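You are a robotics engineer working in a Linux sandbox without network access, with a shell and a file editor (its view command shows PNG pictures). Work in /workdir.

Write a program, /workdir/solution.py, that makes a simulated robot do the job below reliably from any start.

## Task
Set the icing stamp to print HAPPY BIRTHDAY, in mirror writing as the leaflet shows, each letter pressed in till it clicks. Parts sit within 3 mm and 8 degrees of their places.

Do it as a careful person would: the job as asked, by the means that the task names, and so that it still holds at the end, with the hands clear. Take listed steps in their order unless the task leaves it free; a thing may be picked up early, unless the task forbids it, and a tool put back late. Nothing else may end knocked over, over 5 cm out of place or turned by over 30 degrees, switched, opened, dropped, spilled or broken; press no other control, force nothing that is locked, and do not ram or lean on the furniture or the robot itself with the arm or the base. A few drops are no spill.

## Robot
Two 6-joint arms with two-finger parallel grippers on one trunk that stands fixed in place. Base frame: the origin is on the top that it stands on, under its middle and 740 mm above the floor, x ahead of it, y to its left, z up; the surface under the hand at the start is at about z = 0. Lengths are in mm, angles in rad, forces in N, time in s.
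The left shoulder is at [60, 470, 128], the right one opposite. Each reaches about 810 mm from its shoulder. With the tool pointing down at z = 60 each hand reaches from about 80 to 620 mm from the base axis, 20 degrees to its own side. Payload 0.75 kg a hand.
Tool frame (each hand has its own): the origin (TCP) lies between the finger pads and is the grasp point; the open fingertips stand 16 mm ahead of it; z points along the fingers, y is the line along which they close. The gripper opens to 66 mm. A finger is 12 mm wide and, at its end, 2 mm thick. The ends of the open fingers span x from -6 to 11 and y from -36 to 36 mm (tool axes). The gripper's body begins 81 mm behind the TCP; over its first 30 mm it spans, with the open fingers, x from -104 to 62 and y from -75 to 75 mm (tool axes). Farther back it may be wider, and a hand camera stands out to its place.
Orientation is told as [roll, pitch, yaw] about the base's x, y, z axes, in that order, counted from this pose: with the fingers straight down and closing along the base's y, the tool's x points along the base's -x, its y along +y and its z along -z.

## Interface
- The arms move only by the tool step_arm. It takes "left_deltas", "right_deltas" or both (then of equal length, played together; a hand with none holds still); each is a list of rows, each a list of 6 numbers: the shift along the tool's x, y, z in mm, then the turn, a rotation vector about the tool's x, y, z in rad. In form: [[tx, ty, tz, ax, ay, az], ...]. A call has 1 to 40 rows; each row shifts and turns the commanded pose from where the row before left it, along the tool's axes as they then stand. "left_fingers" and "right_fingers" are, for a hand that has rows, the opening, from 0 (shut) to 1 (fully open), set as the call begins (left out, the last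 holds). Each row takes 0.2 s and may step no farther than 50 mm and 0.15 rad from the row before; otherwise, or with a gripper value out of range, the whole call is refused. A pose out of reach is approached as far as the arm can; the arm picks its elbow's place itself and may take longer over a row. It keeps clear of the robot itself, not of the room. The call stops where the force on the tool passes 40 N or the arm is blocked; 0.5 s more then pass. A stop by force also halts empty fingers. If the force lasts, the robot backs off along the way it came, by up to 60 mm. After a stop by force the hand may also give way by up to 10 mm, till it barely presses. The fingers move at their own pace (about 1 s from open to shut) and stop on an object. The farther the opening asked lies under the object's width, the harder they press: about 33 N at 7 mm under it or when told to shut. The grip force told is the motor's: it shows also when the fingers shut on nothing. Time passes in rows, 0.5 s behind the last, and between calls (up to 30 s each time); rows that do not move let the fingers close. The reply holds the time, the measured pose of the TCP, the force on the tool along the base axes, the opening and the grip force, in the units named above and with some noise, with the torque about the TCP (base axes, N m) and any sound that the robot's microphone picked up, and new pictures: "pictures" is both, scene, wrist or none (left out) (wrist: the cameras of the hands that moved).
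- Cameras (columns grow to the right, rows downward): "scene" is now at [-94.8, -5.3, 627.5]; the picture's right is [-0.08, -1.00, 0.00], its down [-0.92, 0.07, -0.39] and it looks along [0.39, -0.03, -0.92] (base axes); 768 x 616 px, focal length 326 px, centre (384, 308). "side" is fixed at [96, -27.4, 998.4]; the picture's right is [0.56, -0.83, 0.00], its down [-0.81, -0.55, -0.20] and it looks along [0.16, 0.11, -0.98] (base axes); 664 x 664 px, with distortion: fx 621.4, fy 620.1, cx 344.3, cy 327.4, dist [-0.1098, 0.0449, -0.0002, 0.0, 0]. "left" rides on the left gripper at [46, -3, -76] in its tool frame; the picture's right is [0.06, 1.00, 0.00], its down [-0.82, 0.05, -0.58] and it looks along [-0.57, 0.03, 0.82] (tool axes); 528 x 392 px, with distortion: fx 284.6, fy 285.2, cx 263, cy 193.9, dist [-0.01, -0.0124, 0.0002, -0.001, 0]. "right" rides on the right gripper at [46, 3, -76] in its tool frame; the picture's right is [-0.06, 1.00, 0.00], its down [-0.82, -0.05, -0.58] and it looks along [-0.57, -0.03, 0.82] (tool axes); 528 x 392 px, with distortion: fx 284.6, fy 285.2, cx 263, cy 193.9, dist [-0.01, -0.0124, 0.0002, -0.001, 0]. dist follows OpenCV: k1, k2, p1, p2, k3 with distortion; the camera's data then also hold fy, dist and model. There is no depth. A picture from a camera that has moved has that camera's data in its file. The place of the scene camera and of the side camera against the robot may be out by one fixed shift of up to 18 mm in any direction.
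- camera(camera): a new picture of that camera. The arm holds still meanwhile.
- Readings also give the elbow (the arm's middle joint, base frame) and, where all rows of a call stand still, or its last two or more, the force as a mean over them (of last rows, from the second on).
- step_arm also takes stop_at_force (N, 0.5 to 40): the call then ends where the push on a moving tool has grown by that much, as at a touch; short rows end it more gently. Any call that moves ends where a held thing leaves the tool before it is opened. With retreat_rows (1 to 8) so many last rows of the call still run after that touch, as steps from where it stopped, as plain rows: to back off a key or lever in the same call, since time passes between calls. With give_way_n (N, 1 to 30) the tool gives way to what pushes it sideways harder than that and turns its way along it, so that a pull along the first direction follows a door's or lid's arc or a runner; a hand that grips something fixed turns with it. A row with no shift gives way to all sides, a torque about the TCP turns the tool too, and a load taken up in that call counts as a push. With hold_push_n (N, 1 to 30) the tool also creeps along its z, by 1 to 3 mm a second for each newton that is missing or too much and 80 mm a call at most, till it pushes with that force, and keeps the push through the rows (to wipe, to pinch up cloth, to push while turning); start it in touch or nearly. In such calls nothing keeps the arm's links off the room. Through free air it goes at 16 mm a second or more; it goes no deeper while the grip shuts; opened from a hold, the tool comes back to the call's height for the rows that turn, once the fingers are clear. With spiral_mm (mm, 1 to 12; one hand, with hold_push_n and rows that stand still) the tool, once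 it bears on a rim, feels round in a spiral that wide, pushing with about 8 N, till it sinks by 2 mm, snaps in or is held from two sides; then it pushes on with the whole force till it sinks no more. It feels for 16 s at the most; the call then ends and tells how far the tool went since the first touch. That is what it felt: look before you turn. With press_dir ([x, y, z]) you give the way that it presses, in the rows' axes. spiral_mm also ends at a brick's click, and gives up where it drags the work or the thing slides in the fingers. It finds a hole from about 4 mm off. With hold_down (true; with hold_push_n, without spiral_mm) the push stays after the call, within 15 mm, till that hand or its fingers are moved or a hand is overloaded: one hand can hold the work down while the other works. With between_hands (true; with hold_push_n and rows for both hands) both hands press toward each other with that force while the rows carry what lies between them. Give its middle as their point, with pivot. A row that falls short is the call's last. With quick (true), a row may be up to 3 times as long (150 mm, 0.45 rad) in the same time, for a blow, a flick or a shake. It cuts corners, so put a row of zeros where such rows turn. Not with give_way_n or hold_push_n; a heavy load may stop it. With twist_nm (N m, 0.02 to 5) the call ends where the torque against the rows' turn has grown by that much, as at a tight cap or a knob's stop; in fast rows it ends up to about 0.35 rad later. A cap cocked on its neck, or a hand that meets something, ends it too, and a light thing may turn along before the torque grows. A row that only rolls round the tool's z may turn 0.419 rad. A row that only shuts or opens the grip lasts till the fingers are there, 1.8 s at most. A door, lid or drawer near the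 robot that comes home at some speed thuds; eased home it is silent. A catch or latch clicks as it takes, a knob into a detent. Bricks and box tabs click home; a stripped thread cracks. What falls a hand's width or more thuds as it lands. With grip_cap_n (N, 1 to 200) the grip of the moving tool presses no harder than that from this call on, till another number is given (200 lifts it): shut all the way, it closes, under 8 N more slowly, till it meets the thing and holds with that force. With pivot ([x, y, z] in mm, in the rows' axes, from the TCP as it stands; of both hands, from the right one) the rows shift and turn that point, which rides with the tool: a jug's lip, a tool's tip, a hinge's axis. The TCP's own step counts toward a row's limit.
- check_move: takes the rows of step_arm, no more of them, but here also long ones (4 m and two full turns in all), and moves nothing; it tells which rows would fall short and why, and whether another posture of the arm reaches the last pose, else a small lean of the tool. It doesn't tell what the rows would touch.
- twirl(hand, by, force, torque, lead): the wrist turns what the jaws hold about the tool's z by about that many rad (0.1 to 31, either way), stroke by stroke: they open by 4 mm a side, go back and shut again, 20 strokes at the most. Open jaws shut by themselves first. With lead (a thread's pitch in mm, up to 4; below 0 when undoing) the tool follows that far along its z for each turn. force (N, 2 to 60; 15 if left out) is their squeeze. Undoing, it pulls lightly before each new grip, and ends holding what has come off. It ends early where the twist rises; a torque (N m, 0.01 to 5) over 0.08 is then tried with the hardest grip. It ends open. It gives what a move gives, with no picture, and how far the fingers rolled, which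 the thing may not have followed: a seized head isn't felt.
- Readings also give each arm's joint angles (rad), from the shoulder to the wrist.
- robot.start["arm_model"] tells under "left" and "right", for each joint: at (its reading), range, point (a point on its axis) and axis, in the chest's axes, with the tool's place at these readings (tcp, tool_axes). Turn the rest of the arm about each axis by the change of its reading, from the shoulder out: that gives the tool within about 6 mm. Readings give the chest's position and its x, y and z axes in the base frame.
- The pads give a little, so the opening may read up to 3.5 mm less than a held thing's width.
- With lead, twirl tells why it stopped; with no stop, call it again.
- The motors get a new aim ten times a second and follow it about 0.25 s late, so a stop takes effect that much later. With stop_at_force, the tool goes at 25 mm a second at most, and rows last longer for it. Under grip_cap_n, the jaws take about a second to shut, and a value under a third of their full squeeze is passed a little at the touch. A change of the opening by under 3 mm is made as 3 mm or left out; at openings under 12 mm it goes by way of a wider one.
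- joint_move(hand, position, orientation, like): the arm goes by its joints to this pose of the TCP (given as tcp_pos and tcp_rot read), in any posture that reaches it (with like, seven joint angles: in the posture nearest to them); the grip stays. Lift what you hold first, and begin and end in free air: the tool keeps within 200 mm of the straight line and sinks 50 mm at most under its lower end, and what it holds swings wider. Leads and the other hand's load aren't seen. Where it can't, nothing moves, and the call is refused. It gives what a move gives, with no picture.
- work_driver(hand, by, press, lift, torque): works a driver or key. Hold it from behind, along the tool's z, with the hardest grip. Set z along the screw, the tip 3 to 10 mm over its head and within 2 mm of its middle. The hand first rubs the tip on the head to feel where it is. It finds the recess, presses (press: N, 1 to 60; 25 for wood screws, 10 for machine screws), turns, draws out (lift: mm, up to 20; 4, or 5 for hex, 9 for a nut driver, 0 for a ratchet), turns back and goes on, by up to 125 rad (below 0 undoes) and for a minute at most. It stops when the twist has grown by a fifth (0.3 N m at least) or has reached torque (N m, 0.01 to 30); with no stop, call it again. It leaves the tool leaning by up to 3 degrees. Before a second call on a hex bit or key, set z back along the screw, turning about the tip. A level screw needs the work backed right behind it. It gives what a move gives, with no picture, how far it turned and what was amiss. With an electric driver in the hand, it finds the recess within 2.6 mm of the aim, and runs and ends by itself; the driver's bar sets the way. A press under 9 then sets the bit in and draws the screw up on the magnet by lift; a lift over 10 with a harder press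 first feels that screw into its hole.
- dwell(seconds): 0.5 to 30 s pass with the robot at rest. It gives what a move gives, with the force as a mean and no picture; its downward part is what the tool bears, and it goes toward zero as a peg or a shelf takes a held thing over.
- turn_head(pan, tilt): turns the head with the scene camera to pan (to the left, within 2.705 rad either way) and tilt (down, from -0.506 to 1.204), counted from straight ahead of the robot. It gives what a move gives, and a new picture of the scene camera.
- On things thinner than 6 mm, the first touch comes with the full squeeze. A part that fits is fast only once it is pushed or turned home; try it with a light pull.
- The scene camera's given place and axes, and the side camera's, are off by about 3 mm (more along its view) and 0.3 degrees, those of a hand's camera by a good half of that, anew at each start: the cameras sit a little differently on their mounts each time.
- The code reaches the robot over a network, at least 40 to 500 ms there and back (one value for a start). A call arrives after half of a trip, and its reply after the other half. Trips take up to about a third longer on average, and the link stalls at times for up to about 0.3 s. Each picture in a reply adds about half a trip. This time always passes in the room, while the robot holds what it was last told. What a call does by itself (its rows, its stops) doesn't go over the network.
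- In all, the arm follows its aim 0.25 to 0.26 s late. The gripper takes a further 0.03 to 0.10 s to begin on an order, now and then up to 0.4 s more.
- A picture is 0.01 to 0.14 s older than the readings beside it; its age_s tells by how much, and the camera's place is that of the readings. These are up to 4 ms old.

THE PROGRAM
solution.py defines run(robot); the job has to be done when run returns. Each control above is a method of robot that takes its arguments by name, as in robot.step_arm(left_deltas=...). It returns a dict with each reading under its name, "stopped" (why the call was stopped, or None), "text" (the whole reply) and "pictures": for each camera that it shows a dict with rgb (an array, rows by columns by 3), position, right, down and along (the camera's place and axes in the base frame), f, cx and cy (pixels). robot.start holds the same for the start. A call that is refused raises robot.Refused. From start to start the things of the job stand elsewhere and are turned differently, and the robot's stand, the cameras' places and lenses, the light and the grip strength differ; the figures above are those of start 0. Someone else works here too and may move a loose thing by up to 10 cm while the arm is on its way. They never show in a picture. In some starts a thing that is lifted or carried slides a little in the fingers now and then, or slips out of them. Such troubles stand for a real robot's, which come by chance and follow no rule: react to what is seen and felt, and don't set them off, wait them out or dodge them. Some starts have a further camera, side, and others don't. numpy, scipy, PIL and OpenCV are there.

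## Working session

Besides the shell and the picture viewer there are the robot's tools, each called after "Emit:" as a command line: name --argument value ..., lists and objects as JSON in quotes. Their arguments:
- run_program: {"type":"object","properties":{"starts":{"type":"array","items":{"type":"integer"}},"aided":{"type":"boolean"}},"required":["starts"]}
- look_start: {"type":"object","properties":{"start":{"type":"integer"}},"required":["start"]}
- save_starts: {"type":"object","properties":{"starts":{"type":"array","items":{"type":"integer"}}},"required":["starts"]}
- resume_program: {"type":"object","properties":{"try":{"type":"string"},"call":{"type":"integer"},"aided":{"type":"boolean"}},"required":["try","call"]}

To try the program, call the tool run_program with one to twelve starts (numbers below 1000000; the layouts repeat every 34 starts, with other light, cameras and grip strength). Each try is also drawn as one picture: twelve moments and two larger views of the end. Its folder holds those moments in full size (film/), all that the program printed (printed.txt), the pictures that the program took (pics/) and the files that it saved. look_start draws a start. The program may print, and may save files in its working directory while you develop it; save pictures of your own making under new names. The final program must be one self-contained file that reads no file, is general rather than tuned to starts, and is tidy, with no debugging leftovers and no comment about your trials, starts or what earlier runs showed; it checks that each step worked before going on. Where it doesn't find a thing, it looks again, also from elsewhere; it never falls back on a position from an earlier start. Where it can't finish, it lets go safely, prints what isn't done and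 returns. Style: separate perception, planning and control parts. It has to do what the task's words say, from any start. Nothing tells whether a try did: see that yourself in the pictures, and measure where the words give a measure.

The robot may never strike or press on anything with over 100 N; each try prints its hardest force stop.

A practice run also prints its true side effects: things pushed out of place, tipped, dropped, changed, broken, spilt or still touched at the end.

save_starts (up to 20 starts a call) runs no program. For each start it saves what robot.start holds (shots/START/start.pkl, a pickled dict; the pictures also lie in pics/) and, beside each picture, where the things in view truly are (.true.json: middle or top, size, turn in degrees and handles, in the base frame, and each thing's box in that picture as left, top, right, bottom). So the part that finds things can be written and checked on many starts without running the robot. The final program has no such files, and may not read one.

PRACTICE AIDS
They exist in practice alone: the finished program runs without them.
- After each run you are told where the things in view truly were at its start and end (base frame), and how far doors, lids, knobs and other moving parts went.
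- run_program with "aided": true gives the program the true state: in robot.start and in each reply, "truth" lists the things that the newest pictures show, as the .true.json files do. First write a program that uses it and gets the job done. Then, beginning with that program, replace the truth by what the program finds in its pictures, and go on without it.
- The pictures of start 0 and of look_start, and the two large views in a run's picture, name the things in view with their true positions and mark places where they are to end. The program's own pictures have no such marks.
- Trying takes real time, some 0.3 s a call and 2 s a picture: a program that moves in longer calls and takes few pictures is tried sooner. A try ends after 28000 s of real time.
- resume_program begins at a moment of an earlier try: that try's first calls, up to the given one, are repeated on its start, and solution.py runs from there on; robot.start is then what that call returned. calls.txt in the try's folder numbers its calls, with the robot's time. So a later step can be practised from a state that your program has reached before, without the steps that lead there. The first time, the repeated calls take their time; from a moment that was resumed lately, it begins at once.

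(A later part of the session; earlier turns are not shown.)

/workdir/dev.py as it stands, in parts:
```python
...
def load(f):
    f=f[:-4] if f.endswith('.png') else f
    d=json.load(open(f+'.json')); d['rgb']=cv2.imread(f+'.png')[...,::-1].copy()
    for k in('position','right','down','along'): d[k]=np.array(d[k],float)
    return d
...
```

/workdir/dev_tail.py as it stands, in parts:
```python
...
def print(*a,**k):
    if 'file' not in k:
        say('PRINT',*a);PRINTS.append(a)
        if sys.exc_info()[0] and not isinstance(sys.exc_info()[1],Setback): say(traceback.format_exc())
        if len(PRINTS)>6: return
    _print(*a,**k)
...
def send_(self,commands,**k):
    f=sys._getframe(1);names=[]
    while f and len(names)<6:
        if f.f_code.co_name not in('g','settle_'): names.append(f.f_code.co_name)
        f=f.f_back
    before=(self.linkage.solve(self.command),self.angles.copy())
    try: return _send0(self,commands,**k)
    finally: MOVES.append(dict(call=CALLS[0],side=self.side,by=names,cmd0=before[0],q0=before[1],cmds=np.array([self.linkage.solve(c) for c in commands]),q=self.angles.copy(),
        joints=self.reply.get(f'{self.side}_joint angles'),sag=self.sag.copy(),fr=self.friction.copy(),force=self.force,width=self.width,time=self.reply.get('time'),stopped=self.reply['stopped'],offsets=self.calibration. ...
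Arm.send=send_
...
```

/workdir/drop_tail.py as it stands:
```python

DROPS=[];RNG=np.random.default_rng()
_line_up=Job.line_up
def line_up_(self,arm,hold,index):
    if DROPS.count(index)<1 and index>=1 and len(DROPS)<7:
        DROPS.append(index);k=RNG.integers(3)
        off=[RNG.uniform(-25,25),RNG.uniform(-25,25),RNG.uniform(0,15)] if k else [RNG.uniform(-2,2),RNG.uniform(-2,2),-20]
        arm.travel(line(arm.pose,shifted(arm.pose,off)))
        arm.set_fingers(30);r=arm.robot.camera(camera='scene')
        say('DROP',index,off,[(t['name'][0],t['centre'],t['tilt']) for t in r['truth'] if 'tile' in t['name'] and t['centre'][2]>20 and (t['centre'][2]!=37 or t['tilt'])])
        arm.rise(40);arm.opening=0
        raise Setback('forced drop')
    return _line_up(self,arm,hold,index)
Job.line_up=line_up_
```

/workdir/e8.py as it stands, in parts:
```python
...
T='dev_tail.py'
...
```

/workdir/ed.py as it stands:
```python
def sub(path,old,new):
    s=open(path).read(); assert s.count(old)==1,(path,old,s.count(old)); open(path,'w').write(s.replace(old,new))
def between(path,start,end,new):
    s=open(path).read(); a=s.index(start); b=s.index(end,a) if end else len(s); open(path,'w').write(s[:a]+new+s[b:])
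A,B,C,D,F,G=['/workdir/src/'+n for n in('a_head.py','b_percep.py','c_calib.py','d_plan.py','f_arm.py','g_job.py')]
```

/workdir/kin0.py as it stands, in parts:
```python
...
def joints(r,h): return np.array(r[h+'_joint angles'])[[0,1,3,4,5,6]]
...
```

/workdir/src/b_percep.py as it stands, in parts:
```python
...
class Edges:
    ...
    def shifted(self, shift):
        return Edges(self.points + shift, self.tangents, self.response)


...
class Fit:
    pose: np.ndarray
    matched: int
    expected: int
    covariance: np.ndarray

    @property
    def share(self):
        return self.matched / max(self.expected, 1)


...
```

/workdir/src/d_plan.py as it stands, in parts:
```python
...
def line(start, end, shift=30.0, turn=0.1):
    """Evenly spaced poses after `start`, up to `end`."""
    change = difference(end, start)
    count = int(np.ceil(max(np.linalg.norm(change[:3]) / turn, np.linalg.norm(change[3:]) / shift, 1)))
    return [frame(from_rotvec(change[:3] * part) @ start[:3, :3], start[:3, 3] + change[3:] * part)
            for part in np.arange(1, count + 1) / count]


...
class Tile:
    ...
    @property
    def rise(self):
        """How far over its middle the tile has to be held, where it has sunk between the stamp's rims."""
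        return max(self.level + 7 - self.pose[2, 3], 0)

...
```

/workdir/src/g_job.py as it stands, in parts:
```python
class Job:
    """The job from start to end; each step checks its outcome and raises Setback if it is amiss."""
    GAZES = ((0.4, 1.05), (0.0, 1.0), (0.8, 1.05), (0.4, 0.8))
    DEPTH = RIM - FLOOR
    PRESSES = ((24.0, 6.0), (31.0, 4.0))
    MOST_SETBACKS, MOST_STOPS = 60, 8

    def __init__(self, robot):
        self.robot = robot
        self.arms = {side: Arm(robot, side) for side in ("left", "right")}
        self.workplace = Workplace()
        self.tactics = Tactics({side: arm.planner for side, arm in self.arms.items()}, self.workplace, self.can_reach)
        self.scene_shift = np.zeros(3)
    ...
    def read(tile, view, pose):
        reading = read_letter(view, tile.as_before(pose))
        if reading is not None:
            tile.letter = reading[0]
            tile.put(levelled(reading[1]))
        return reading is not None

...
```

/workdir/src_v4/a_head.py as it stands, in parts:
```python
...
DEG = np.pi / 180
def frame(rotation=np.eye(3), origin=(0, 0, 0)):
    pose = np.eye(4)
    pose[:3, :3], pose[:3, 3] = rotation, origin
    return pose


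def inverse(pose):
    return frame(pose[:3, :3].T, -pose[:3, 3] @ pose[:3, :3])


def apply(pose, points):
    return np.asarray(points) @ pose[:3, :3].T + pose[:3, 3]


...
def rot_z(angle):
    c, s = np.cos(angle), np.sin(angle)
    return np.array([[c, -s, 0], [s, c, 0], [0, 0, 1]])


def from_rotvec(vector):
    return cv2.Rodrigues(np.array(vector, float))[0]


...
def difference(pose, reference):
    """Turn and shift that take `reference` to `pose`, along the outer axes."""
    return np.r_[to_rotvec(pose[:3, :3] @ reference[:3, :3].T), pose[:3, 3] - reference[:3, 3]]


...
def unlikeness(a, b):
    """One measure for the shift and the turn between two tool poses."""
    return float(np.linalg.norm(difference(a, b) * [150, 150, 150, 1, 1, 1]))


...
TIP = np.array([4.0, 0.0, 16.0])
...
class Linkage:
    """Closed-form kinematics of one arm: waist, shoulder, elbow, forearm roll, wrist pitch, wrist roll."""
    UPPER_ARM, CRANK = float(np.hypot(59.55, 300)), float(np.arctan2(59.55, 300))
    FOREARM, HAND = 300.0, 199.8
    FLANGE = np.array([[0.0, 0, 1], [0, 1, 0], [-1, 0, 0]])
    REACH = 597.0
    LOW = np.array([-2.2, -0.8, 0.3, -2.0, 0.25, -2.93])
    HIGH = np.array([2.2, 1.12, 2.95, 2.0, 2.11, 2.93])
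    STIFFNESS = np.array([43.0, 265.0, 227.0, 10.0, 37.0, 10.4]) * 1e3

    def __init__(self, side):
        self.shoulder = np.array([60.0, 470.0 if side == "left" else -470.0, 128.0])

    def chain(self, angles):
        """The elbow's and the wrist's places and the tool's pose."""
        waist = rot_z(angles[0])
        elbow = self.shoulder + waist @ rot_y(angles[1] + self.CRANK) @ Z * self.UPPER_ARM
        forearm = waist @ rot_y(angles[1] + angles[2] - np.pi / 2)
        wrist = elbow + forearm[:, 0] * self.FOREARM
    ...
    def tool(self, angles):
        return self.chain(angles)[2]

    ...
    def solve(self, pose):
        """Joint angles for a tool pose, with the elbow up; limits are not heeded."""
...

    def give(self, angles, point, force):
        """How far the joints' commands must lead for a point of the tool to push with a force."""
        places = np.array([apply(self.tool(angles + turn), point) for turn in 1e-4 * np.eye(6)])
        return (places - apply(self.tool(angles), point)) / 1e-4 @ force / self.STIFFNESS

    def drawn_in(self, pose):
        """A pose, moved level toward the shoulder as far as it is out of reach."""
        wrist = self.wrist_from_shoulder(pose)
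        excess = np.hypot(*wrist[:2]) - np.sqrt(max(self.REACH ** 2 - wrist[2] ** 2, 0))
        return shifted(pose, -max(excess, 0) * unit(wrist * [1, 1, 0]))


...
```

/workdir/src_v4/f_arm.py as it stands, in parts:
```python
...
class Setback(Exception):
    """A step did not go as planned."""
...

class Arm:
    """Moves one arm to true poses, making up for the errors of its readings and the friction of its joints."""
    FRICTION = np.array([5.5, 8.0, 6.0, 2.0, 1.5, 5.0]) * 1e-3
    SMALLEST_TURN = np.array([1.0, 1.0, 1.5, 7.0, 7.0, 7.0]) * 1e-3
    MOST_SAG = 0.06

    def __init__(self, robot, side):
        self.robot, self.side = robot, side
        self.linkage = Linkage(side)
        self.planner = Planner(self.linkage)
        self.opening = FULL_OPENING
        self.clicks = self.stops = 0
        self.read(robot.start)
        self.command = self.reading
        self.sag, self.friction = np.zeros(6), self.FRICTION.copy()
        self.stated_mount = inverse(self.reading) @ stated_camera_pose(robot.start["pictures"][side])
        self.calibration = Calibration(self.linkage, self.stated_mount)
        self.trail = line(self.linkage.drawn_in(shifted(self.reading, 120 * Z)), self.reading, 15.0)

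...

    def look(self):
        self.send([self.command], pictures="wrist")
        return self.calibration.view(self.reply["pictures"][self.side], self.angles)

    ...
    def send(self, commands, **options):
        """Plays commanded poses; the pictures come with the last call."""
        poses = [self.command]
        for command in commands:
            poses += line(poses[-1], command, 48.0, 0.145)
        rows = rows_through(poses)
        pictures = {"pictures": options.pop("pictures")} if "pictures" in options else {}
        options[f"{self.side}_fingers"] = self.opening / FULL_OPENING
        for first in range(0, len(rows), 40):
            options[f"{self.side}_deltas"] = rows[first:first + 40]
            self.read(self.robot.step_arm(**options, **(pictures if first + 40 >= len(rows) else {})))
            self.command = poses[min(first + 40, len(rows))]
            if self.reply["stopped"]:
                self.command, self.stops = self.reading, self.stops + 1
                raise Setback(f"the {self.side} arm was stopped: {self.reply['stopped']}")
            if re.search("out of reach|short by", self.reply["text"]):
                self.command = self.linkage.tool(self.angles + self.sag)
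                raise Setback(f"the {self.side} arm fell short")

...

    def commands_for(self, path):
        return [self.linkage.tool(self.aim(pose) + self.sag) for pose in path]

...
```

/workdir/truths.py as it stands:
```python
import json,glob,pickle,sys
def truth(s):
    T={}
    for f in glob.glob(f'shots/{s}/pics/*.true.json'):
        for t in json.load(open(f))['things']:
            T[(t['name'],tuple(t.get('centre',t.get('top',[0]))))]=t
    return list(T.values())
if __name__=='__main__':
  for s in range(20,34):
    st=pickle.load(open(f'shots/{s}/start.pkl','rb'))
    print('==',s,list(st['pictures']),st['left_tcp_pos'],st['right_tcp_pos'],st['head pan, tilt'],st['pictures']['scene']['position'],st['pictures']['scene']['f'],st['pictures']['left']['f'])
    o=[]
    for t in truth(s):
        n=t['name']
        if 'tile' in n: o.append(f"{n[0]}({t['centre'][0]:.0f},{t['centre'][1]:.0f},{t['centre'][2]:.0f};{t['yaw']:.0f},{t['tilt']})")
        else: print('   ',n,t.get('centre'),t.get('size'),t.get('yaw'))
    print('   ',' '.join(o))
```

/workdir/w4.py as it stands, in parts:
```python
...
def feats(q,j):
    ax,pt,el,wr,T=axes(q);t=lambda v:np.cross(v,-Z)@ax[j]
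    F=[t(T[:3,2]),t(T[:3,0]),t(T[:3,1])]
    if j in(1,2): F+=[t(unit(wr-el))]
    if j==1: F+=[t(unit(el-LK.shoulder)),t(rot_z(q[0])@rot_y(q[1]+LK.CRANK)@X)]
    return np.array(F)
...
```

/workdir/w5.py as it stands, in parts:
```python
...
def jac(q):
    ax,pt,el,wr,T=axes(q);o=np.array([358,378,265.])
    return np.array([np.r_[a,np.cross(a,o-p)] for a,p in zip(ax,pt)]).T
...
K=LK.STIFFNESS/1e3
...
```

```bash
cd /workdir; export OMP_NUM_THREADS=1; cat > w6.py <<'EOF'
exec(open('w5.py').read().split("if __name__")[0])
np.set_printoptions(precision=1)
def events(d,side):
    M=pickle.load(open(f'runs/{d}/moves.pkl','rb'));E=[]
    for m in M:
        if m['side']!=side or m['by'][0] not in('advance','travel') or 'push_home' in m['by']: continue
        ways=np.zeros(6);dq=m['q']-m['q0']
        for j in range(6):
            c=np.vstack([m['cmd0'],m['cmds']])[:,j];dc=np.diff(c);dc=dc[abs(dc)>1e-5]
            if not len(dc): continue
            way=np.sign(dc[-1]);run=0
            for x in dc[::-1]:
                if np.sign(x)!=way: break
                run+=x
            if m['by'][0]=='advance' and dq[j]*way<(.002 if j<3 else .004): continue
            if m['by'][0]=='travel' and abs(run)<.05: continue
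            ways[j]=way
        q=m['q'];F=np.zeros((6,6))
        for j in range(6): f=feats(q,j);F[j,:len(f)]=f
        E.append(dict(m,ways=ways,lag=(m['cmds'][-1]-q)*1e3,Ji=np.linalg.inv(jac(q)),F=F/K[:,None]*1e3))
    return E
G0=np.array([-.11,.01,0,-2.3,-4.4,.2])
def kf(E,qW=(.4,.1),qb=0.,useW=True,noise=(2,2.5,3.5,4,3.5,4)):
    # state W6, bias6, g scale 3, f0 6, f1 2
    x=np.r_[7,15,2,0,0,-5.5,np.zeros(6),1,1,1,4.7,3.5,5,1.5,1.4,5,.48,.2]
    P=np.diag(np.r_[[4,4,4,2,2,2],[1e-3]*6,.3,.2,.2,1,1.5,1.5,.5,.5,1,.1,.1]**2);out=[]
    Q=np.diag(np.r_[[qW[0]]*3,[qW[1]]*3,[qb]*6,[0]*11]**2)
    for e in E:
        P=P+Q*(1 if e['by'][0]=='advance' else 3)
        parts=np.c_[e['F'][:,:3]@G0[:3],e['F'][:,3]*G0[3],e['F'][:,4:]@G0[4:]];g=abs(parts.sum(1));w=e['ways']
        H=np.c_[e['Ji']*[1,1,1,1e3,1e3,1e3],np.eye(6),parts,np.diag(w),np.diag(w*g)[:,1:3]]
        r=e['lag']-H@x;out.append(np.where(w!=0,r,np.nan));e['x']=x.copy()
        R=np.diag(np.where(w!=0,np.array(noise)**2*(1+(r/8)**2),np.array([5,12,9,4,4,6])**2*4))
        Kk=P@H.T@np.linalg.inv(H@P@H.T+R);x=x+Kk@r;P=P-Kk@H@P
    return np.array(out)
def st(e): return f"mad {np.nanmedian(abs(e),0)} p90 {np.nanpercentile(abs(e),90,axis=0)} p98 {np.nanpercentile(abs(e),98,axis=0)}"
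if __name__=='__main__':
    EE=[events(d[5:],'left') for d in sorted(glob.glob('runs/025_*'))];adv=np.concatenate([[e['by'][0]=='advance' for e in E] for E in EE])
    now=np.array([np.where(e['ways']!=0,e['lag']-(e['sag']+e['ways']*e['fr'])*1e3,np.nan) for E in EE for e in E]);print('now',st(now[adv]))
    for qW,qb in (((.1,.03),0),((.3,.1),0),((.6,.2),0),((1,.4),0),((0,0),.3),((0,0),.6),((0,0),1.),((.3,.1),.5)):
        print(qW,qb,st(np.vstack([kf(E,qW,qb) for E in EE])[adv]))
    kf(EE[3],(.3,.1))
    for e in EE[3][::20]: print(e['call'],e['x'][:6],e['x'][12:])
EOF
python w6.py
```

```text
Traceback (most recent call last):
  File "/workdir/w6.py", line 1, in <module>
    exec(open('w5.py').read().split("if __name__")[0])
    ~~~~^^^^^^^^^^^^^^^^^^^^^^^^^^^^^^^^^^^^^^^^^^^^^^
  File "<string>", line 1
    exec(open('w4.py').read().split("
                                    ^
SyntaxError: unterminated string literal (detected at line 1)
```

```bash
cd /workdir; export OMP_NUM_THREADS=1; python - <<'EOF'
a=open('w4.py').read().split("\nif __name__")[0]
b=open('w5.py').read().split("\nif __name__")[0].split('\n',1)[1]
c=open('w6.py').read().split('\n',1)[1]
open('w6.py','w').write(a+'\n'+b+'\n'+c)
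EOF
python w6.py
```

```text
now mad [1.5 2.2 2.9 3.1 3.3 3.5] p90 [ 4.   6.5  8.6 10.   7.9 10.7] p98 [ 5.8 12.2 16.  22.7 11.2 20.9]
(0.1, 0.03) 0 mad [1.4 1.8 2.5 2.4 2.7 2.7] p90 [3.2 4.3 6.4 7.7 6.4 7.5] p98 [ 4.5  6.9 10.3 14.6  8.9 13. ]
(0.3, 0.1) 0 mad [1.3 1.6 2.4 2.4 2.6 2.8] p90 [3.1 4.1 6.1 7.6 6.1 7.6] p98 [ 4.6  6.3 10.5 14.5  8.5 14.3]
(0.6, 0.2) 0 mad [1.2 1.6 2.4 2.5 2.7 2.8] p90 [3.3 4.1 6.2 7.6 6.1 7.6] p98 [ 4.9  6.4 10.7 14.4  8.2 14.9]
(1, 0.4) 0 mad [1.3 1.7 2.5 2.5 2.7 2.8] p90 [3.4 4.2 6.5 7.7 6.2 7.9] p98 [ 5.1  6.8 11.1 14.2  8.3 14.9]
(0, 0) 0.3 mad [1.4 1.8 2.7 2.7 2.7 3.2] p90 [3.4 5.  7.4 8.2 6.8 9.9] p98 [ 5.5  8.2 13.7 15.4 10.5 16.2]
(0, 0) 0.6 mad [1.3 1.7 2.5 2.7 2.7 3.1] p90 [3.3 4.7 7.1 8.3 6.7 9.8] p98 [ 5.6  8.1 13.  15.6 10.2 16.4]
(0, 0) 1.0 mad [1.3 1.7 2.4 2.6 2.8 3.1] p90 [3.4 4.6 6.8 8.4 6.6 9.7] p98 [ 5.6  8.  12.3 15.2  9.9 16.9]
(0.3, 0.1) 0.5 mad [1.3 1.6 2.4 2.4 2.8 2.8] p90 [3.2 4.  6.2 7.6 6.2 7.4] p98 [ 4.9  6.4 10.3 14.5  8.5 13.5]
4 [ 7.  15.   2.   0.   0.  -5.5] [1.  1.  1.  4.7 3.5 5.  1.5 1.4 5.  0.5 0.2]
84 [ 5.1 14.4  1.1 -1.4  0.5 -5.1] [1.1 1.1 1.  4.7 3.5 5.3 1.6 1.1 5.2 0.5 0.2]
127 [ 2.9 14.2  4.  -1.8  0.5 -4.1] [1.  1.  0.9 4.6 3.6 5.3 1.7 1.1 5.3 0.5 0.2]
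172 [ 4.1 14.6  3.8 -1.   0.5 -5. ] [0.9 1.  0.9 4.9 3.7 5.5 1.8 1.  5.4 0.5 0.2]
217 [ 5.8 16.8  4.4 -0.7  1.  -5.3] [0.8 1.  0.8 5.  3.8 5.5 1.7 1.  5.2 0.5 0.2]
252 [ 5.6 16.3  3.8 -0.6  1.1 -5.2] [0.9 1.  0.8 5.1 4.2 5.4 1.8 1.  5.2 0.4 0.2]
303 [ 3.  14.4  2.2 -1.   2.2 -6. ] [0.8 1.  0.8 5.2 4.2 5.4 1.8 0.9 5.2 0.4 0.2]
353 [ 3.1 15.4  1.5 -1.1  2.1 -6.3] [0.8 1.  0.8 5.4 4.3 5.3 1.9 0.9 5.4 0.4 0.2]
400 [ 3.4 14.1  0.6 -0.8  2.1 -5.7] [0.8 1.  0.8 5.3 4.2 5.2 1.9 0.9 5.5 0.4 0.2]
439 [ 3.4 15.4  0.8 -1.   2.2 -6.1] [0.8 1.  0.8 5.4 4.2 5.2 1.9 0.9 5.4 0.5 0.2]
486 [ 2.7 14.3  1.6 -1.3  1.8 -6.2] [0.9 1.  0.8 5.4 4.2 5.2 1.9 0.9 5.5 0.5 0.2]
519 [ 2.1 15.4  0.5 -2.4  2.3 -5.8] [0.9 1.  0.8 5.4 4.3 5.2 1.9 0.9 5.5 0.5 0.2]
568 [ 2.8 15.8  1.8 -2.5  2.7 -6.3] [0.9 1.  0.8 5.4 4.2 5.2 1.9 0.9 5.6 0.5 0.2]
608 [ 3.6 15.5  0.2 -1.7  2.6 -6.2] [0.9 1.  0.8 5.4 4.1 5.2 1.9 0.9 5.6 0.5 0.2]
651 [ 2.1 15.6  0.6 -2.1  3.  -6.8] [0.9 1.  0.8 5.3 4.3 5.2 1.9 0.9 5.6 0.5 0.2]
682 [ 1.7 15.5 -2.1 -2.5  2.8 -6.7] [0.9 1.  0.8 5.3 4.2 5.2 1.8 0.9 5.5 0.5 0.2]
726 [ 0.3 17.3 -0.7 -2.   4.1 -7.2] [0.9 1.  0.8 5.3 4.1 5.2 1.9 0.9 5.6 0.5 0.2]
764 [ 0.6 16.5 -2.1 -1.8  3.7 -7.5] [0.9 1.  0.8 5.3 4.1 5.1 1.9 0.9 5.6 0.5 0.2]
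799 [ 0.6 15.5 -2.6 -1.3  3.6 -8.3] [0.9 1.  0.9 5.3 4.1 5.1 1.9 0.8 5.6 0.5 0.2]
843 [ 0.8 16.1 -1.7 -1.4  3.8 -8. ] [0.9 1.  0.9 5.3 4.1 5.1 1.9 0.8 5.6 0.5 0.2]
911 [ 0.2 15.6  0.3 -1.8  3.5 -7.3] [0.9 0.9 0.9 5.2 4.3 5.1 1.9 0.9 5.6 0.5 0.2]
964 [ 1.3 17.3  0.5 -1.2  4.2 -7.6] [0.9 0.9 0.8 5.2 4.3 5.1 1.9 0.9 5.6 0.5 0.2]
998 [ 2.9 16.1  2.  -0.9  2.8 -7.7] [0.9 0.9 0.8 5.2 4.4 5.1 2.  0.9 5.7 0.5 0.2]
1046 [ 2.8 13.7 -0.7 -0.9  4.3 -9.2] [0.9 0.9 0.8 5.2 4.4 5.  1.9 0.9 5.8 0.5 0.2]
```

```bash
cd /workdir; grep "SET\|advance bottom\|press \|snap" runs/024_start119/trace.txt | cut -c1-130 | sed -n '28,100p'; cat > w7.py <<'EOF'
import re,glob,numpy as np
rows=[]
for d in sorted(glob.glob('runs/02[45]_*')+glob.glob('runs/018_*')):
    seq=[]
    for l in open(d+'/trace.txt'):
        m=re.match(r'\[(\d+)\]\s+(advance|press) bottom \[(.*?)\] \[(.*?)\] force \[(.*?)\]',l)
        if m: seq.append((m[2],np.array(m[3].split(),float),np.array(m[5].split(),float),int(m[1])))
        elif 'heard: snap' in l: seq.append(('snap',))
        elif 'sight_socket tile' in l or 'PRINT' in l or 'SET' in l:
            if seq:
                adv=[s for s in seq if s[0]=='advance'];pr=[s for s in seq if s[0]=='press']
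                if len(adv)==3: rows.append((d[5:],adv[2][3],adv[2][1][2],adv[2][2][2],len(pr)//2,any(s[0]=='snap' for s in seq),[round(p[2][2]) for p in pr[::2]],adv[0][1]))
            seq=[]
print(len(rows))
for r in rows:
    if r[2]>2.5 or not r[5]: print(r)
import collections;print(collections.Counter((r[4],r[5]) for r in rows))
EOF
python w7.py
```

```text
[710] SET 3 P [424.3 337.8]
[725]    advance bottom [-0.  -0.4  7.9] [ 0.  -0.  -0.3] force [ 1.6 -1.1  3.9] w 18.8
[726]    advance bottom [ 0.2 -0.4  5.3] [ 0.  -0.  -0.4] force [ 0.9 -0.8  4.6] w 18.8
[727]    advance bottom [ 0.1 -0.2  0.8] [ 0.1 -0.1 -0.5] force [ 0.6 -1.6  3.9] w 18.8
[728]    press bottom [-0.1 -0.2  0. ] [ 0.7  0.6 -1.3] force [-0.7 -4.3 16.5] w 18.8
[729]    press bottom [-0.2 -0.9  0.4] [ 0.4  0.5 -1.2] force [ 1.3 -2.1  3.4] w 18.8
[730]    reply step_arm None ['heard: snap']
[730]    press bottom [-0.4 -1.  -1. ] [ 0.8  1.3 -2.2] force [-0.9 -4.3 21.2] w 18.8
[731]    press bottom [-0.2 -1.8 -0.8] [ 0.4  0.6 -1.4] force [-2.1  5.6  2.6] w 18.8
[736] SET 4 Y [282.2  53.8]
[753]    advance bottom [ 0.1 -0.1  8.2] [-0.1  0.1  0. ] force [ 1.2 -0.5  3.5] w 18.8
[754]    advance bottom [0.  0.4 5.8] [-0.1  0.1  0. ] force [ 0.2 -0.2  2.2] w 18.8
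[755]    advance bottom [-0.1  0.1  1.3] [0.  0.2 0.1] force [ 0.7 -0.8  2.9] w 18.8
[756]    press bottom [-1.1 -0.8 -0.8] [ 0.1  0.8 -0.7] force [-1.1 -3.6 14.1] w 18.8
[757]    press bottom [-0.7 -0.5 -0.6] [ 0.1  0.7 -0.5] force [0.7 0.  6.9] w 18.8
[758]    reply step_arm None ['heard: snap']
[758]    press bottom [-1.1 -0.8 -1.9] [ 0.4  1.4 -1.4] force [ 1.4 -6.2 24.1] w 18.8
[759]    press bottom [-1.  -1.3 -1.6] [ 0.1  0.8 -0.7] force [ 0.3 -1.1  2.7] w 18.8
[764] SET 5 B [368.3  70.8]
[779]    advance bottom [-0.3  0.3  7.4] [ 0.1 -0.  -0.2] force [-2.  -1.   3.2] w 18.8
[780]    advance bottom [-1.1 -0.7  4.7] [-0.3  0.4 -0.4] force [-1.4  3.1  2.6] w 18.8
[781]    advance bottom [ 0.2 -0.1  0.3] [ 0.2  0.2 -0.6] force [ 0.7 -0.4  3.8] w 18.8
[782]    press bottom [-0.2  0.  -0.2] [ 0.5  0.6 -1.4] force [-2.8 -5.5 18.5] w 18.8
[783]    press bottom [-0.4 -1.2  0.1] [ 0.2  0.6 -1.2] force [-0.1  1.2  3.3] w 18.8
[784]    reply step_arm None ['heard: snap']
[784]    press bottom [-0.7 -1.2 -1.3] [ 0.5  1.1 -1.9] force [-2.6 -5.8 24.4] w 18.8
[785]    press bottom [-0.7 -1.1 -1.1] [ 0.3  0.8 -1.6] force [ 1.4 -5.1  5.2] w 18.8
[790] SET 6 I [137.9 -32. ]
[805]    advance bottom [ 0.1 -0.3  7.9] [-0.2  0.3  0.1] force [ 0.7 -0.4  3.8] w 18.8
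[806]    advance bottom [-0.2 -0.9  5. ] [-0.2  0.3  0.1] force [ 1.  -1.4  3.3] w 18.8
[807]    advance bottom [ 0.3 -0.5  0.3] [-0.   0.2 -0. ] force [ 1.1 -3.6  3. ] w 18.8
[808]    press bottom [-1.6 -2.  -2. ] [-0.1  0.8 -0.8] force [-1.7 -3.6 15.8] w 18.8
[809]    press bottom [-1.4 -1.9 -1.6] [-0.1  0.6 -0.1] force [-0.6  0.5  4.5] w 18.8
[810]    reply step_arm None ['heard: snap']
[810]    press bottom [-2.3 -2.6 -3. ] [ 0.3  1.2 -0.8] force [-0.3 -9.7 22.3] w 18.8
[811]    press bottom [-2.2 -4.4 -2.6] [-0.3  0.9 -0.3] force [ 0.3  0.9 -1. ] w 18.8
[816] SET 7 R [390.9 397.7]
[835]    advance bottom [-0.4 -1.   5.6] [-0.2 -0.1  0.3] force [0.2 0.1 2.9] w 18.8
[836]    advance bottom [-0.9 -1.2  3.4] [-0.5  0.2  0.2] force [-1.   6.7  0.6] w 18.8
[837]    advance bottom [-0.1 -0.3 -0.7] [-0.1 -0.2  0.3] force [ 0.6 -1.9  6.4] w 18.8
[838]    reply step_arm None ['heard: snap']
[838]    press bottom [-0.8 -0.7 -2.1] [ 0.3  0.5 -0.4] force [-0.9 -6.3 18.3] w 18.8
[839]    press bottom [-1.  -0.7 -1.9] [ 0.2  0.2 -0.2] force [-1.9  4.2  3.7] w 18.8
[844] SET 8 T [242.6 273.5]
[862]    advance bottom [-0.4 -0.3  7.2] [-0.3  0.1 -0.4] force [-1.3  4.1  0.9] w 18.8
[863]    advance bottom [0.1 0.4 4.5] [-0.2  0.1 -0.3] force [ 0.  -0.8  3.1] w 18.8
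[864]    advance bottom [ 0.1  0.6 -0.1] [-0.2  0.  -0.3] force [-1.1 -0.4  7. ] w 18.8
[865]    reply step_arm None ['heard: snap']
[865]    press bottom [-1.8 -0.1 -1.5] [-0.3  1.  -1.5] force [-2.1 -2.9 15.9] w 18.8
[866]    press bottom [-1.5  0.6 -1.4] [-0.4  0.4 -0.6] force [ 1.3 -4.5  7.5] w 18.8
[871] SET 9 H [ 97.8 197.7]
[887]    advance bottom [-0.4 -1.1  6.4] [-0.3  0.3 -0.3] force [-3.6  6.4  0. ] w 18.8
[888]    advance bottom [-0.3 -0.2  4.6] [ 0.1  0.1 -0.4] force [-0.7 -3.4  2.7] w 18.8
[889]    advance bottom [-0.1  0.3  1.7] [ 0.2 -0.1 -0.3] force [-0.4 -1.8  3.5] w 18.8
[890]    press bottom [-2.9 -1.9 -1.7] [-0.   0.8 -1.3] force [-1.  -4.8 13.4] w 18.8
[891]    press bottom [-2.6 -1.4 -1. ] [-0.1  0.3 -0.6] force [ 0.4 -2.9  6.6] w 18.8
[892]    reply step_arm None ['heard: snap']
[892]    press bottom [-3.7 -2.  -2.5] [ 0.   1.  -1.6] force [-0.6 -8.7 21.9] w 18.8
[893]    press bottom [-3.6 -2.3 -2.3] [-0.1  0.6 -0.8] force [-2.5  4.5  1.5] w 18.8
[898] SET 10 D [302.2 270.4]
[915]    advance bottom [-0.2 -1.7  6.9] [-0.3  0.4  0.1] force [-4.3  3.9 -0.5] w 18.8
[916]    advance bottom [ 0.1 -0.5  5.3] [-0.3  0.3 -0.1] force [-1.1 -1.8  3.3] w 18.8
[917]    advance bottom [-0.2 -0.4 -0.1] [-0.3  0.3 -0.1] force [-1.5 -2.3  3. ] w 18.8
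[918]    press bottom [-1.2 -1.  -1. ] [-0.2  1.  -1.1] force [-2.2 -2.6 16.9] w 18.8
[919]    press bottom [-1.3 -0.8 -0.6] [-0.2  0.5 -0.4] force [-0.2 -3.4  5.6] w 18.8
[920]    reply step_arm None ['heard: snap']
[920]    press bottom [-2.1 -0.8 -1.9] [-0.2  1.1 -1.1] force [-1.1 -6.4 25.2] w 18.8
[921]    press bottom [-2.1 -0.7 -1.7] [-0.3  0.6 -0.6] force [-0.2  1.   5.8] w 18.8
[926] SET 11 A [352.6 343.2]
[941]    advance bottom [0.3 0.4 7. ] [ 0.1 -0.  -0.2] force [ 0.1 -1.5  4. ] w 18.8
[942]    advance bottom [ 0.2 -0.4  5.6] [-0.2 -0.  -0.2] force [-0.4 -1.3  1.8] w 18.8
[943]    advance bottom [ 0.3 -0.3  0.2] [-0.1  0.  -0.1] force [ 0.5 -1.7  3.3] w 18.8
[944]    press bottom [-0.9 -1.6 -1.7] [-0.2  1.  -1.3] force [ 1.3 -4.4 16.9] w 18.8
343
('018_start42', 908, np.float64(3.6), np.float64(6.3), 2, True, [15, 22], array([-0.3,  0.3,  8.1]))
('018_start42', 939, np.float64(4.9), np.float64(12.8), 2, True, [13, 23], array([ 0.5, -0.6,  7.6]))
('018_start42', 967, np.float64(4.2), np.float64(13.8), 1, True, [16], array([2. , 0.8, 7.9]))
('018_start45', 763, np.float64(4.4), np.float64(11.5), 1, True, [16], array([1.3, 0.7, 8.8]))
('018_start50', 609, np.float64(5.2), np.float64(11.0), 1, True, [15], array([-0.6, -1.5,  7.4]))
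('018_start50', 821, np.float64(4.7), np.float64(8.4), 1, True, [15], array([ 0.2, -0.5,  8.3]))
('018_start52', 545, np.float64(4.2), np.float64(12.5), 1, True, [20], array([1.8, 1.1, 7.6]))
('018_start54', 770, np.float64(3.7), np.float64(8.2), 1, True, [18], array([ 0.3, -0.3,  8.3]))
('018_start54', 823, np.float64(3.1), np.float64(4.8), 2, True, [14, 25], array([1.2, 0.5, 9. ]))
('018_start54', 855, np.float64(4.7), np.float64(13.9), 2, True, [15, 28], array([-1.2, -1.5,  5.4]))
('018_start55', 519, np.float64(2.6), np.float64(3.4), 1, True, [14], array([0.5, 0.2, 8.4]))
('018_start55', 550, np.float64(8.0), np.float64(3.6), 0, False, [], array([ 1. , -0.8, 14.4]))
('018_start55', 804, np.float64(3.7), np.float64(10.6), 1, True, [14], array([ 0.6, -0.7,  9.1]))
('018_start57', 424, np.float64(4.6), np.float64(10.4), 2, True, [14, 21], array([-0. ,  0.3,  9.1]))
('018_start57', 561, np.float64(4.6), np.float64(12.3), 1, True, [12], array([-0.7,  0.1,  7.2]))
('018_start57', 624, np.float64(4.7), np.float64(16.0), 2, True, [13, 25], array([-1.1,  1.1,  8.7]))
('018_start57', 950, np.float64(3.9), np.float64(10.3), 2, True, [12, 19], array([-1.3,  1.4,  9.7]))
('018_start57', 1011, np.float64(2.9), np.float64(10.7), 1, True, [18], array([ 1.1, -0.9,  6.6]))
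('018_start58', 797, np.float64(4.2), np.float64(7.6), 2, True, [15, 20], array([0.4, 0.2, 9.6]))
('018_start58', 897, np.float64(3.6), np.float64(12.9), 2, True, [14, 21], array([-0.1, -1.1,  7.1]))
('018_start58', 961, np.float64(4.3), np.float64(12.4), 2, True, [13, 19], array([0.1, 0.5, 7.8]))
('018_start58', 1025, np.float64(4.8), np.float64(9.5), 2, True, [12, 19], array([-0.8,  0.9,  9.7]))
('018_start58', 1052, np.float64(2.7), np.float64(2.6), 2, True, [14, 20], array([ 0.5, -0.4,  8.1]))
('018_start58', 1079, np.float64(3.7), np.float64(9.8), 1, True, [14], array([-0.7,  0.7,  7.9]))
('024_start102', 453, np.float64(5.3), np.float64(12.6), 2, True, [14, 21], array([1.2, 1.2, 8. ]))
('024_start105', 853, np.float64(5.4), np.float64(29.2), 1, False, [36], array([-0.2,  1.1,  6.5]))
('024_start106', 598, np.float64(4.0), np.float64(9.7), 1, True, [14], array([-0.9,  0.4,  7.4]))
('024_start106', 939, np.float64(5.2), np.float64(10.6), 1, True, [17], array([0.4, 0.2, 7.6]))
('024_start111', 914, np.float64(6.8), np.float64(14.0), 0, False, [], array([-2.4,  1. ,  7.5]))
('024_start112', 879, np.float64(4.4), np.float64(12.5), 2, True, [12, 25], array([-0.1,  0.2,  8.3]))
('024_start115', 235, np.float64(4.5), np.float64(10.0), 1, True, [15], array([-0.4,  0.3,  9.6]))
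('024_start115', 324, np.float64(5.9), np.float64(9.1), 1, True, [15], array([ 0.7, -0.7,  9. ]))
('024_start115', 564, np.float64(6.6), np.float64(9.0), 0, False, [], array([ 0.4, -0.6,  9.5]))
('024_start115', 632, np.float64(4.3), np.float64(10.3), 1, True, [13], array([-0.6,  1.7,  9.8]))
('024_start115', 738, np.float64(4.1), np.float64(12.2), 1, True, [15], array([0.5, 0.3, 7.9]))
('024_start119', 268, np.float64(4.0), np.float64(8.5), 2, True, [14, 22], array([1.4, 0.8, 7.8]))
('024_start119', 523, np.float64(3.9), np.float64(8.3), 2, True, [15, 21], array([ 0.4, -1.8,  5.9]))
('025_start105', 849, np.float64(2.7), np.float64(3.7), 2, True, [11, 22], array([0.4, 1.3, 7.8]))
('025_start127', 358, np.float64(4.6), np.float64(9.5), 1, True, [16], array([-1.1, -1.2,  6. ]))
('025_start130', 443, np.float64(4.4), np.float64(10.6), 1, True, [16], array([ 0.8, -0. ,  7.9]))
('025_start131', 465, np.float64(4.1), np.float64(10.1), 1, True, [14], array([ 0.5, -1.1,  9. ]))
('025_start131', 519, np.float64(5.8), np.float64(13.7), 1, False, [18], array([ 0.6, -0.4,  8.3]))
('025_start131', 767, np.float64(3.9), np.float64(6.8), 1, True, [14], array([ 0.6, -0.4,  9.7]))
Counter({(1, True): 301, (2, True): 36, (0, False): 3, (1, False): 2, (0, True): 1})
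```

```bash
cd /workdir; export OMP_NUM_THREADS=1; cat > w8.py <<'EOF'
exec(open('w6.py').read().split("\nif __name__")[0])
EE=[events(d[5:],'left') for d in sorted(glob.glob('runs/025_*'))]
RR=[kf(E,(.3,.1)) for E in EE]
E=[e for E in EE for e in E];R=np.vstack(RR)
adv=np.array([e['by'][0]=='advance' for e in E]);ways=np.array([e['ways'] for e in E]);dq=np.array([abs(e['q']-e['q0']) for e in E])*1e3
for j in range(6):
    out=[]
    for a,b in((2,5),(5,10),(10,20),(20,40),(40,200)):
        s=adv&(ways[:,j]!=0)&(dq[:,j]>=a)&(dq[:,j]<b);v=(R*ways)[s,j]
        out.append(f'{a}-{b}: n{len(v)} {np.median(v):.1f}±{1.48*np.median(abs(v-np.median(v))):.1f}' if len(v) else '-')
    s=~adv&(ways[:,j]!=0);v=(R*ways)[s,j];out.append(f'travel {np.median(v):.1f}±{1.48*np.median(abs(v-np.median(v))):.1f}')
    print(j+1,' | '.join(out))
s=adv&(ways[:,1:3]!=0).all(1)&(ways[:,4]!=0);print(np.corrcoef(R[s][:,[1,2,4]].T).round(2).tolist())
for j in range(6):
  for E_,R_ in list(zip(EE,RR))[:4]:
    q=np.array([e['q'][j] for e in E_]);r=R_[:,j];s=np.isfinite(r);q,r=q[s],r[s].clip(-10,10);N=np.arange(2,1500,.25)
    A=abs(np.exp(1j*N[:,None]*q)@(r-r.mean()))*2/len(r);print(j+1,N[A.argmax()],round(A.max(),1),round(np.median(A),1),end=' ; ')
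  print()
EOF
python w8.py
```

```text
1 2-5: n298 0.7±1.7 | 5-10: n246 0.1±1.7 | 10-20: n181 0.8±1.9 | 20-40: n61 0.4±2.3 | 40-200: n1 -1.1±0.0 | travel -0.6±2.4
2 2-5: n152 0.4±2.4 | 5-10: n152 -0.2±2.5 | 10-20: n152 0.4±2.4 | 20-40: n411 0.2±2.3 | 40-200: n237 -0.2±2.3 | travel 0.1±2.9
3 2-5: n143 -0.1±2.9 | 5-10: n167 -1.5±3.5 | 10-20: n248 0.2±3.4 | 20-40: n419 -0.5±3.4 | 40-200: n137 0.0±4.9 | travel 0.6±4.2
4 2-5: n12 1.2±0.9 | 5-10: n75 1.1±2.6 | 10-20: n117 -0.5±3.2 | 20-40: n105 -0.2±3.2 | 40-200: n107 -1.1±5.3 | travel 0.2±3.7
5 2-5: n6 4.0±1.3 | 5-10: n37 1.9±1.9 | 10-20: n74 -0.2±3.7 | 20-40: n276 -0.5±3.7 | 40-200: n526 -0.4±4.0 | travel 0.5±3.7
6 2-5: n25 1.2±2.1 | 5-10: n76 1.3±3.0 | 10-20: n170 0.2±3.2 | 20-40: n164 -1.3±4.0 | 40-200: n149 -0.7±5.8 | travel 0.1±4.2
[[1.0, -0.53, 0.36], [-0.53, 1.0, -0.73], [0.36, -0.73, 1.0]]
1 658.0 0.8 0.3 ; 1 123.5 1.0 0.2 ; 1 659.25 0.7 0.2 ; 1 122.25 0.8 0.2 ; 
2 1010.25 0.7 0.2 ; 2 589.75 0.9 0.3 ; 2 290.0 0.7 0.2 ; 2 769.0 0.9 0.3 ; 
3 338.25 1.1 0.4 ; 3 127.5 1.2 0.4 ; 3 317.5 1.2 0.4 ; 3 1274.25 1.7 0.4 ; 
4 472.25 2.4 0.7 ; 4 1338.75 1.8 0.6 ; 4 515.75 1.9 0.6 ; 4 1255.75 2.3 0.6 ; 
5 275.25 1.4 0.4 ; 5 981.25 1.3 0.4 ; 5 1495.0 0.9 0.3 ; 5 4.0 1.2 0.3 ; 
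6 856.75 1.7 0.5 ; 6 16.5 2.0 0.5 ; 6 16.75 1.7 0.5 ; 6 470.5 1.6 0.5 ; 
```

```bash
cd /workdir; export OMP_NUM_THREADS=1; cat > w9.py <<'EOF'
exec(open('w6.py').read().split("\nif __name__")[0])
np.set_printoptions(precision=2)
EE=[events(d[5:],'left') for d in sorted(glob.glob('runs/025_*'))]
RR=[kf(E,(.3,.1)) for E in EE]
out=[]
for E,R in zip(EE,RR):
  for i,(e,r) in enumerate(zip(E,R)):
    if (e['ways'][[0,1,2,4]]!=0).all():
        q=e['q'];T=LK.tool(q);d=difference(LK.tool(q+np.nan_to_num(r)*1e-3),T);Rz=rot_z(q[0])
        c=np.vstack([e['cmd0'],e['cmds']]);st_=difference(LK.tool(c[-1]),LK.tool(c[-3]))
        out.append(np.r_[d[3:]@Rz,d[:3]@Rz*1e3,st_[3:]@Rz,e['by'][0]=='advance',i,e['call']])
out=np.array(out);print(len(out));print('spread',1.48*np.median(abs(out[:,:6]),0))
print(np.corrcoef(out[:,:9].clip(-10,10).T)[:3])
s=np.diff(out[:,-1])==1;print('lag1',s.sum(),[np.corrcoef(out[:-1][s,k],out[1:][s,k])[0,1].round(2) for k in range(3)])
s=np.diff(out[:,-1])==2;print('lag2',s.sum(),[np.corrcoef(out[:-1][s,k],out[1:][s,k])[0,1].round(2) for k in range(3)])
M=pickle.load(open('runs/025_start128/moves.pkl','rb'))
for kind in('look','set_fingers'):
    d=np.array([difference(LK.tool(m['q']),LK.tool(m['q0']))[3:]@rot_z(m['q'][0]) for m in M if m['side']=='left' and m['by'][0]==kind]);print(kind,1.48*np.median(abs(d),0),np.percentile(abs(d),90,axis=0))
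print(np.array([np.array(m['joints'])[[0,1,3,4,5,6]]-m['q'] for m in M if m['side']=='left'][100:106]).round(3)*1e3)
EOF
python w9.py
```

```text
780
spread [0.68 0.72 0.72 0.84 2.81 2.63]
[[ 1.   -0.03  0.26 -0.   -0.39 -0.01  0.12 -0.   -0.07]
 [-0.03  1.   -0.01  0.07  0.02  0.33  0.01  0.22 -0.05]
 [ 0.26 -0.01  1.    0.09 -0.41 -0.06  0.1   0.02  0.01]]
lag1 109 [np.float64(0.39), np.float64(0.29), np.float64(0.41)]
lag2 128 [np.float64(0.26), np.float64(-0.01), np.float64(-0.03)]
look [0.23 0.1  0.3 ] [0.28 0.16 0.5 ]
set_fingers [0.59 0.49 0.96] [1.22 1.3  1.9 ]
[[  268.    -1.     0.  2690.    -2. -3789.]
 [  329.    -1.    -0.  2044.    -0.  3197.]
 [  357.     1.     1.  2146.    -1.  3087.]
 [  388.     0.     0.  2241.    -2.  2996.]
 [  389.     2.     0.  2253.     1.  2985.]
 [  360.     1.    -1.  2081.     1.  3150.]]
```

```bash
cd /workdir; export OMP_NUM_THREADS=1; cp -r src src_v5; cat > e18.py <<'EOF'
from ed import *
sub(A,'''    STIFFNESS = np.array([43.0, 265.0, 227.0, 10.0, 37.0, 10.4]) * 1e3
''','''    STIFFNESS = np.array([43.0, 265.0, 227.0, 10.0, 37.0, 10.4]) * 1e3
    WEIGHTS = np.array([6.7, 7.1, 0.55])
''')
between(A,'''    def give(self''','''    def drawn_in''','''    def jacobian(self, angles, point):
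        """The turn and the shift of a point of the tool, with a column for each joint."""
        here, *moved = (self.tool(angles + turn) @ frame(origin=point) for turn in 1e-4 * np.eye(7, 6, -1))
        return np.transpose([difference(pose, here) for pose in moved]) / 1e-4

    def give(self, angles, point, force):
        """How far the joints' commands must lead for a point of the tool to push with a force."""
        return force @ self.jacobian(angles, point)[3:] / self.STIFFNESS

    def sag(self, angles):
        """How far the joints' commands must lead to bear the weights at the elbow, the wrist and the tool."""
        chains = (self.chain(angles + turn) for turn in 1e-4 * np.eye(7, 6, -1))
        energy = np.array([self.WEIGHTS @ [elbow[2], wrist[2], tool[2, 3]] for elbow, wrist, tool in chains])
        return (energy[1:] - energy[0]) / 1e-4 / self.STIFFNESS

''')
sub(F,'''class Arm:
    """Moves one arm to true poses, making up for the errors of its readings and the friction of its joints."""
    FRICTION = np.array([5.5, 8.0, 6.0, 2.0, 1.5, 5.0]) * 1e-3
    SMALLEST_TURN = np.array([1.0, 1.0, 1.5, 7.0, 7.0, 7.0]) * 1e-3
    MOST_SAG = 0.06
''','''class Softness:
    """How far the commands must lead an arm's soft joints; a Kalman filter learns it as the arm works.

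    The unknowns are the drift of the commanded pose about PIVOT, a factor on the sag, and the joints' friction.
    `ways` is 1 or -1 for each joint that turns, and 0 for one that stands.
    """
    FRICTION = np.array([4.7, 3.5, 5.0, 1.5, 1.4, 5.0]) * 1e-3
    FRICTION_BY_LOAD = np.array([0, 0.48, 0.2, 0, 0, 0])
    PIVOT = np.array([300.0, 150.0, 100.0])
    TREMOR = np.diag(np.repeat([2e-3, 0.7], 3) ** 2)

    def __init__(self, linkage):
        self.linkage = linkage
        self.values = np.r_[1.0, self.FRICTION]
        self.covariance = np.diag(np.r_[np.zeros(6), 0.15, 0.25 * self.FRICTION] ** 2)
        self.doubt_command(3)

    def doubt_command(self, tremors):
        self.covariance[:6, :6] += tremors ** 2 * self.TREMOR

    def terms(self, angles, ways):
        sag = self.linkage.sag(angles)
        return np.c_[sag + ways * self.FRICTION_BY_LOAD * abs(sag), ways * np.eye(6)]

    def lead(self, angles, ways=0):
        return self.terms(angles, ways) @ self.values

    def learn(self, angles, command, ways):
        """Takes in where a command has left the joints in free air, and gives that command less its drift."""
        self.doubt_command(0.25)
        to_joints = np.linalg.inv(self.linkage.jacobian(angles, apply(inverse(self.linkage.tool(angles)), self.PIVOT)))
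        effects = np.c_[to_joints, self.terms(angles, ways)]
        surprise = self.linkage.solve(command) - angles - self.lead(angles, ways)
        play = np.where(ways == 0, 1.5 * (self.lead(angles, 1) - self.lead(angles)), 0) + 2e-3
        noise = to_joints @ self.TREMOR @ to_joints.T + np.diag(play ** 2 + (0.3 * surprise) ** 2)
        gain = self.covariance @ effects.T @ np.linalg.inv(effects @ self.covariance @ effects.T + noise)
        self.covariance -= gain @ effects @ self.covariance
        turn, shift, change = np.split(gain @ surprise, [3, 6])
        self.values += change
        return frame(from_rotvec(-turn), self.PIVOT - shift) @ shifted(command, -self.PIVOT)


class Arm:
    """Moves one arm to true poses, making up for the errors of its readings and the softness of its joints."""
    SMALLEST_TURN = np.array([1.0, 1.0, 1.5, 7.0, 7.0, 7.0]) * 1e-3
''')
sub(F,'''        self.command = self.reading
        self.sag, self.friction = np.zeros(6), self.FRICTION.copy()
''','''        self.softness = Softness(self.linkage)
        self.command = self.holding(self.angles)
''')
between(F,'''    @property
    def lag(self):''','''    def look(self)''','')
sub(F,'''                self.command, self.stops = self.reading, self.stops + 1
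''','''                self.command, self.stops = self.reading, self.stops + 1
                self.softness.doubt_command(6)
''')
sub(F,'''                self.command = self.linkage.tool(self.angles + self.sag)
''','''                self.command = self.holding(self.angles)
                self.softness.doubt_command(15)
''')
between(F,'''    def commands_for''','''    def rise(self''','''    def holding(self, angles):
        """The command that holds the joints at some readings."""
        return self.linkage.tool(angles + self.softness.lead(angles))

    def commands_for(self, path):
        return [self.holding(self.aim(pose)) for pose in path]

    def travel(self, path):
        """Runs along a path, to within the play of the joints."""
        turns = np.diff([self.angles, *map(self.aim, path)], axis=0)[-3:]
        self.send(self.commands_for(path + path[-1:]))
        if unlikeness(self.pose, path[-1]) > 45:
            raise Setback(f"the {self.side} arm has not arrived")
        ways = np.sign(turns[-1])
        self.command = self.softness.learn(self.angles, self.command, ways * (ways * turns.sum(0) > 0.04))

    def fine_aim(self, goal):
        """Like `aim`, but wrist joints that are nearly right stay, and the large joints make up for them."""
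        aim = self.aim(goal)
        aim[3:] = np.where(abs(aim - self.angles) > self.SMALLEST_TURN, aim, self.angles)[3:]
        miss = apply(goal, TIP) - apply(self.calibration.tool(aim), TIP)
        aim[:3] += np.linalg.solve(self.linkage.jacobian(aim, TIP)[3:, :3], miss)
        return aim

    def advance(self, goal, boost=0.0):
        """A short move in which each joint's command leads it by its sag and friction."""
        before, standing, aim = self.angles, self.linkage.solve(self.command), self.fine_aim(goal)
        ways = np.sign(aim - before) * (abs(aim - before) > self.SMALLEST_TURN)
        lead = self.softness.lead(aim, ways) + ways * boost
        count = len(line(self.pose, goal, 7.0, 0.04))
        commands = [self.linkage.tool(np.where(ways != 0, angles + lead, standing))
                    for angles in np.linspace(before, aim, count + 1)[1:]]
        self.send(commands + commands[-1:])
        return ways, (self.angles - before) * ways > 1.5e-3

    def settle(self, goal, shift=1.0, turn=DEG, tries=6):
        """Moves to a nearby pose in free air and corrects till it is there."""
        boost = np.zeros(6)
        for _ in range(tries):
            miss = difference(self.pose @ frame(origin=TIP), goal @ frame(origin=TIP))
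            if np.linalg.norm(miss[3:] * [1, 1, 0.6]) < shift and np.linalg.norm(miss[:3]) < turn:
                break
            ways, moved = self.advance(goal, boost)
            self.command = self.softness.learn(self.angles, self.command, ways * moved)
            boost = (boost + 2e-3) * ((ways != 0) & ~moved)
        if unlikeness(self.pose, goal) > 12:
            raise Setback(f"the {self.side} arm has not arrived")

    def press(self, point, force):
        """Pushes straight down with a point of the tool for a moment, then eases off."""
        start, give = self.linkage.solve(self.command), self.linkage.give(self.angles, point, -force * Z)
        pushing = self.angles + give + self.softness.lead(self.angles, np.sign(give) * [0, 1, 1, 0, 0, 0])
        self.send([self.linkage.tool(start + part * (pushing - start)) for part in (0.3, 0.6, 0.8, 1, 1, 1)])
        self.send([self.linkage.tool(start + part * (pushing - start)) for part in (0.5, 0, 0)])

''')
sub(G,"PRESSES = ((24.0, 6.0), (31.0, 4.0))","PRESSES = ((18.0, 6.0), (24.0, 4.0), (30.0, 3.0))")
EOF
python e18.py; sed -i 's/sag=self.sag.copy(),fr=self.friction.copy()/values=self.softness.values.copy()/' dev_tail.py; grep -n "\.sag\b\|\.lag\b\|friction" src/*.py dev_tail.py drop_tail.py sim_plan.py | cut -c1-160
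cat > w10.py <<'EOF'
exec(open('w6.py').read().split("\nif __name__")[0])
EE=[events(d[5:],'left') for d in sorted(glob.glob('runs/025_*'))];out=[]
for E in EE:
    S=Softness(LK);M0=pickle.load(open('runs/025_start105/moves.pkl','rb'));q0=E[0]['q0'];W=LK.tool(q0+S.lead(q0))@inverse(LK.tool(E[0]['cmd0']))
    for e in E:
        c0=LK.tool(e['cmds'][-1]);c=W@c0;r=(LK.solve(c)-e['q']-S.lead(e['q'],e['ways']))*1e3
        if e['by'][0]=='advance': out.append(np.where(e['ways']!=0,r,np.nan))
        W=S.learn(e['q'],c,e['ways'])@inverse(c0)
    print(np.r_[S.values[0]*10,S.values[1:]*1e3])
print(st(np.array(out)))
t=time.time();[S.lead(e['q']) for _ in range(100)];print((time.time()-t)*10,'ms')
EOF
python w10.py
```

```text
src/f_arm.py:21:    The unknowns are the drift of the commanded pose about PIVOT, a factor on the sag, and the joints' friction.
src/f_arm.py:39:        sag = self.linkage.sag(angles)
src/f_arm.py:151:        """A short move in which each joint's command leads it by its sag and friction."""
[9.6 3.7 3.2 5.1 1.7 1.5 4.5]
[10.3  3.9  2.9  5.3  1.6  1.3  5.4]
[10.2  4.6  3.2  6.4  1.5  1.3  5.6]
[9.3 5.3 4.1 5.3 2.1 1.  5.9]
[10.2  5.6  3.5  6.8  1.5  1.4  4.6]
[10.3  5.1  3.   6.3  1.9  1.4  4.2]
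mad [1.3 1.6 2.3 2.4 2.7 2.8] p90 [3.1 4.  6.2 7.5 6.2 7.7] p98 [ 4.5  6.4  9.8 15.3  8.3 14. ]
0.24263858795166016 ms
```

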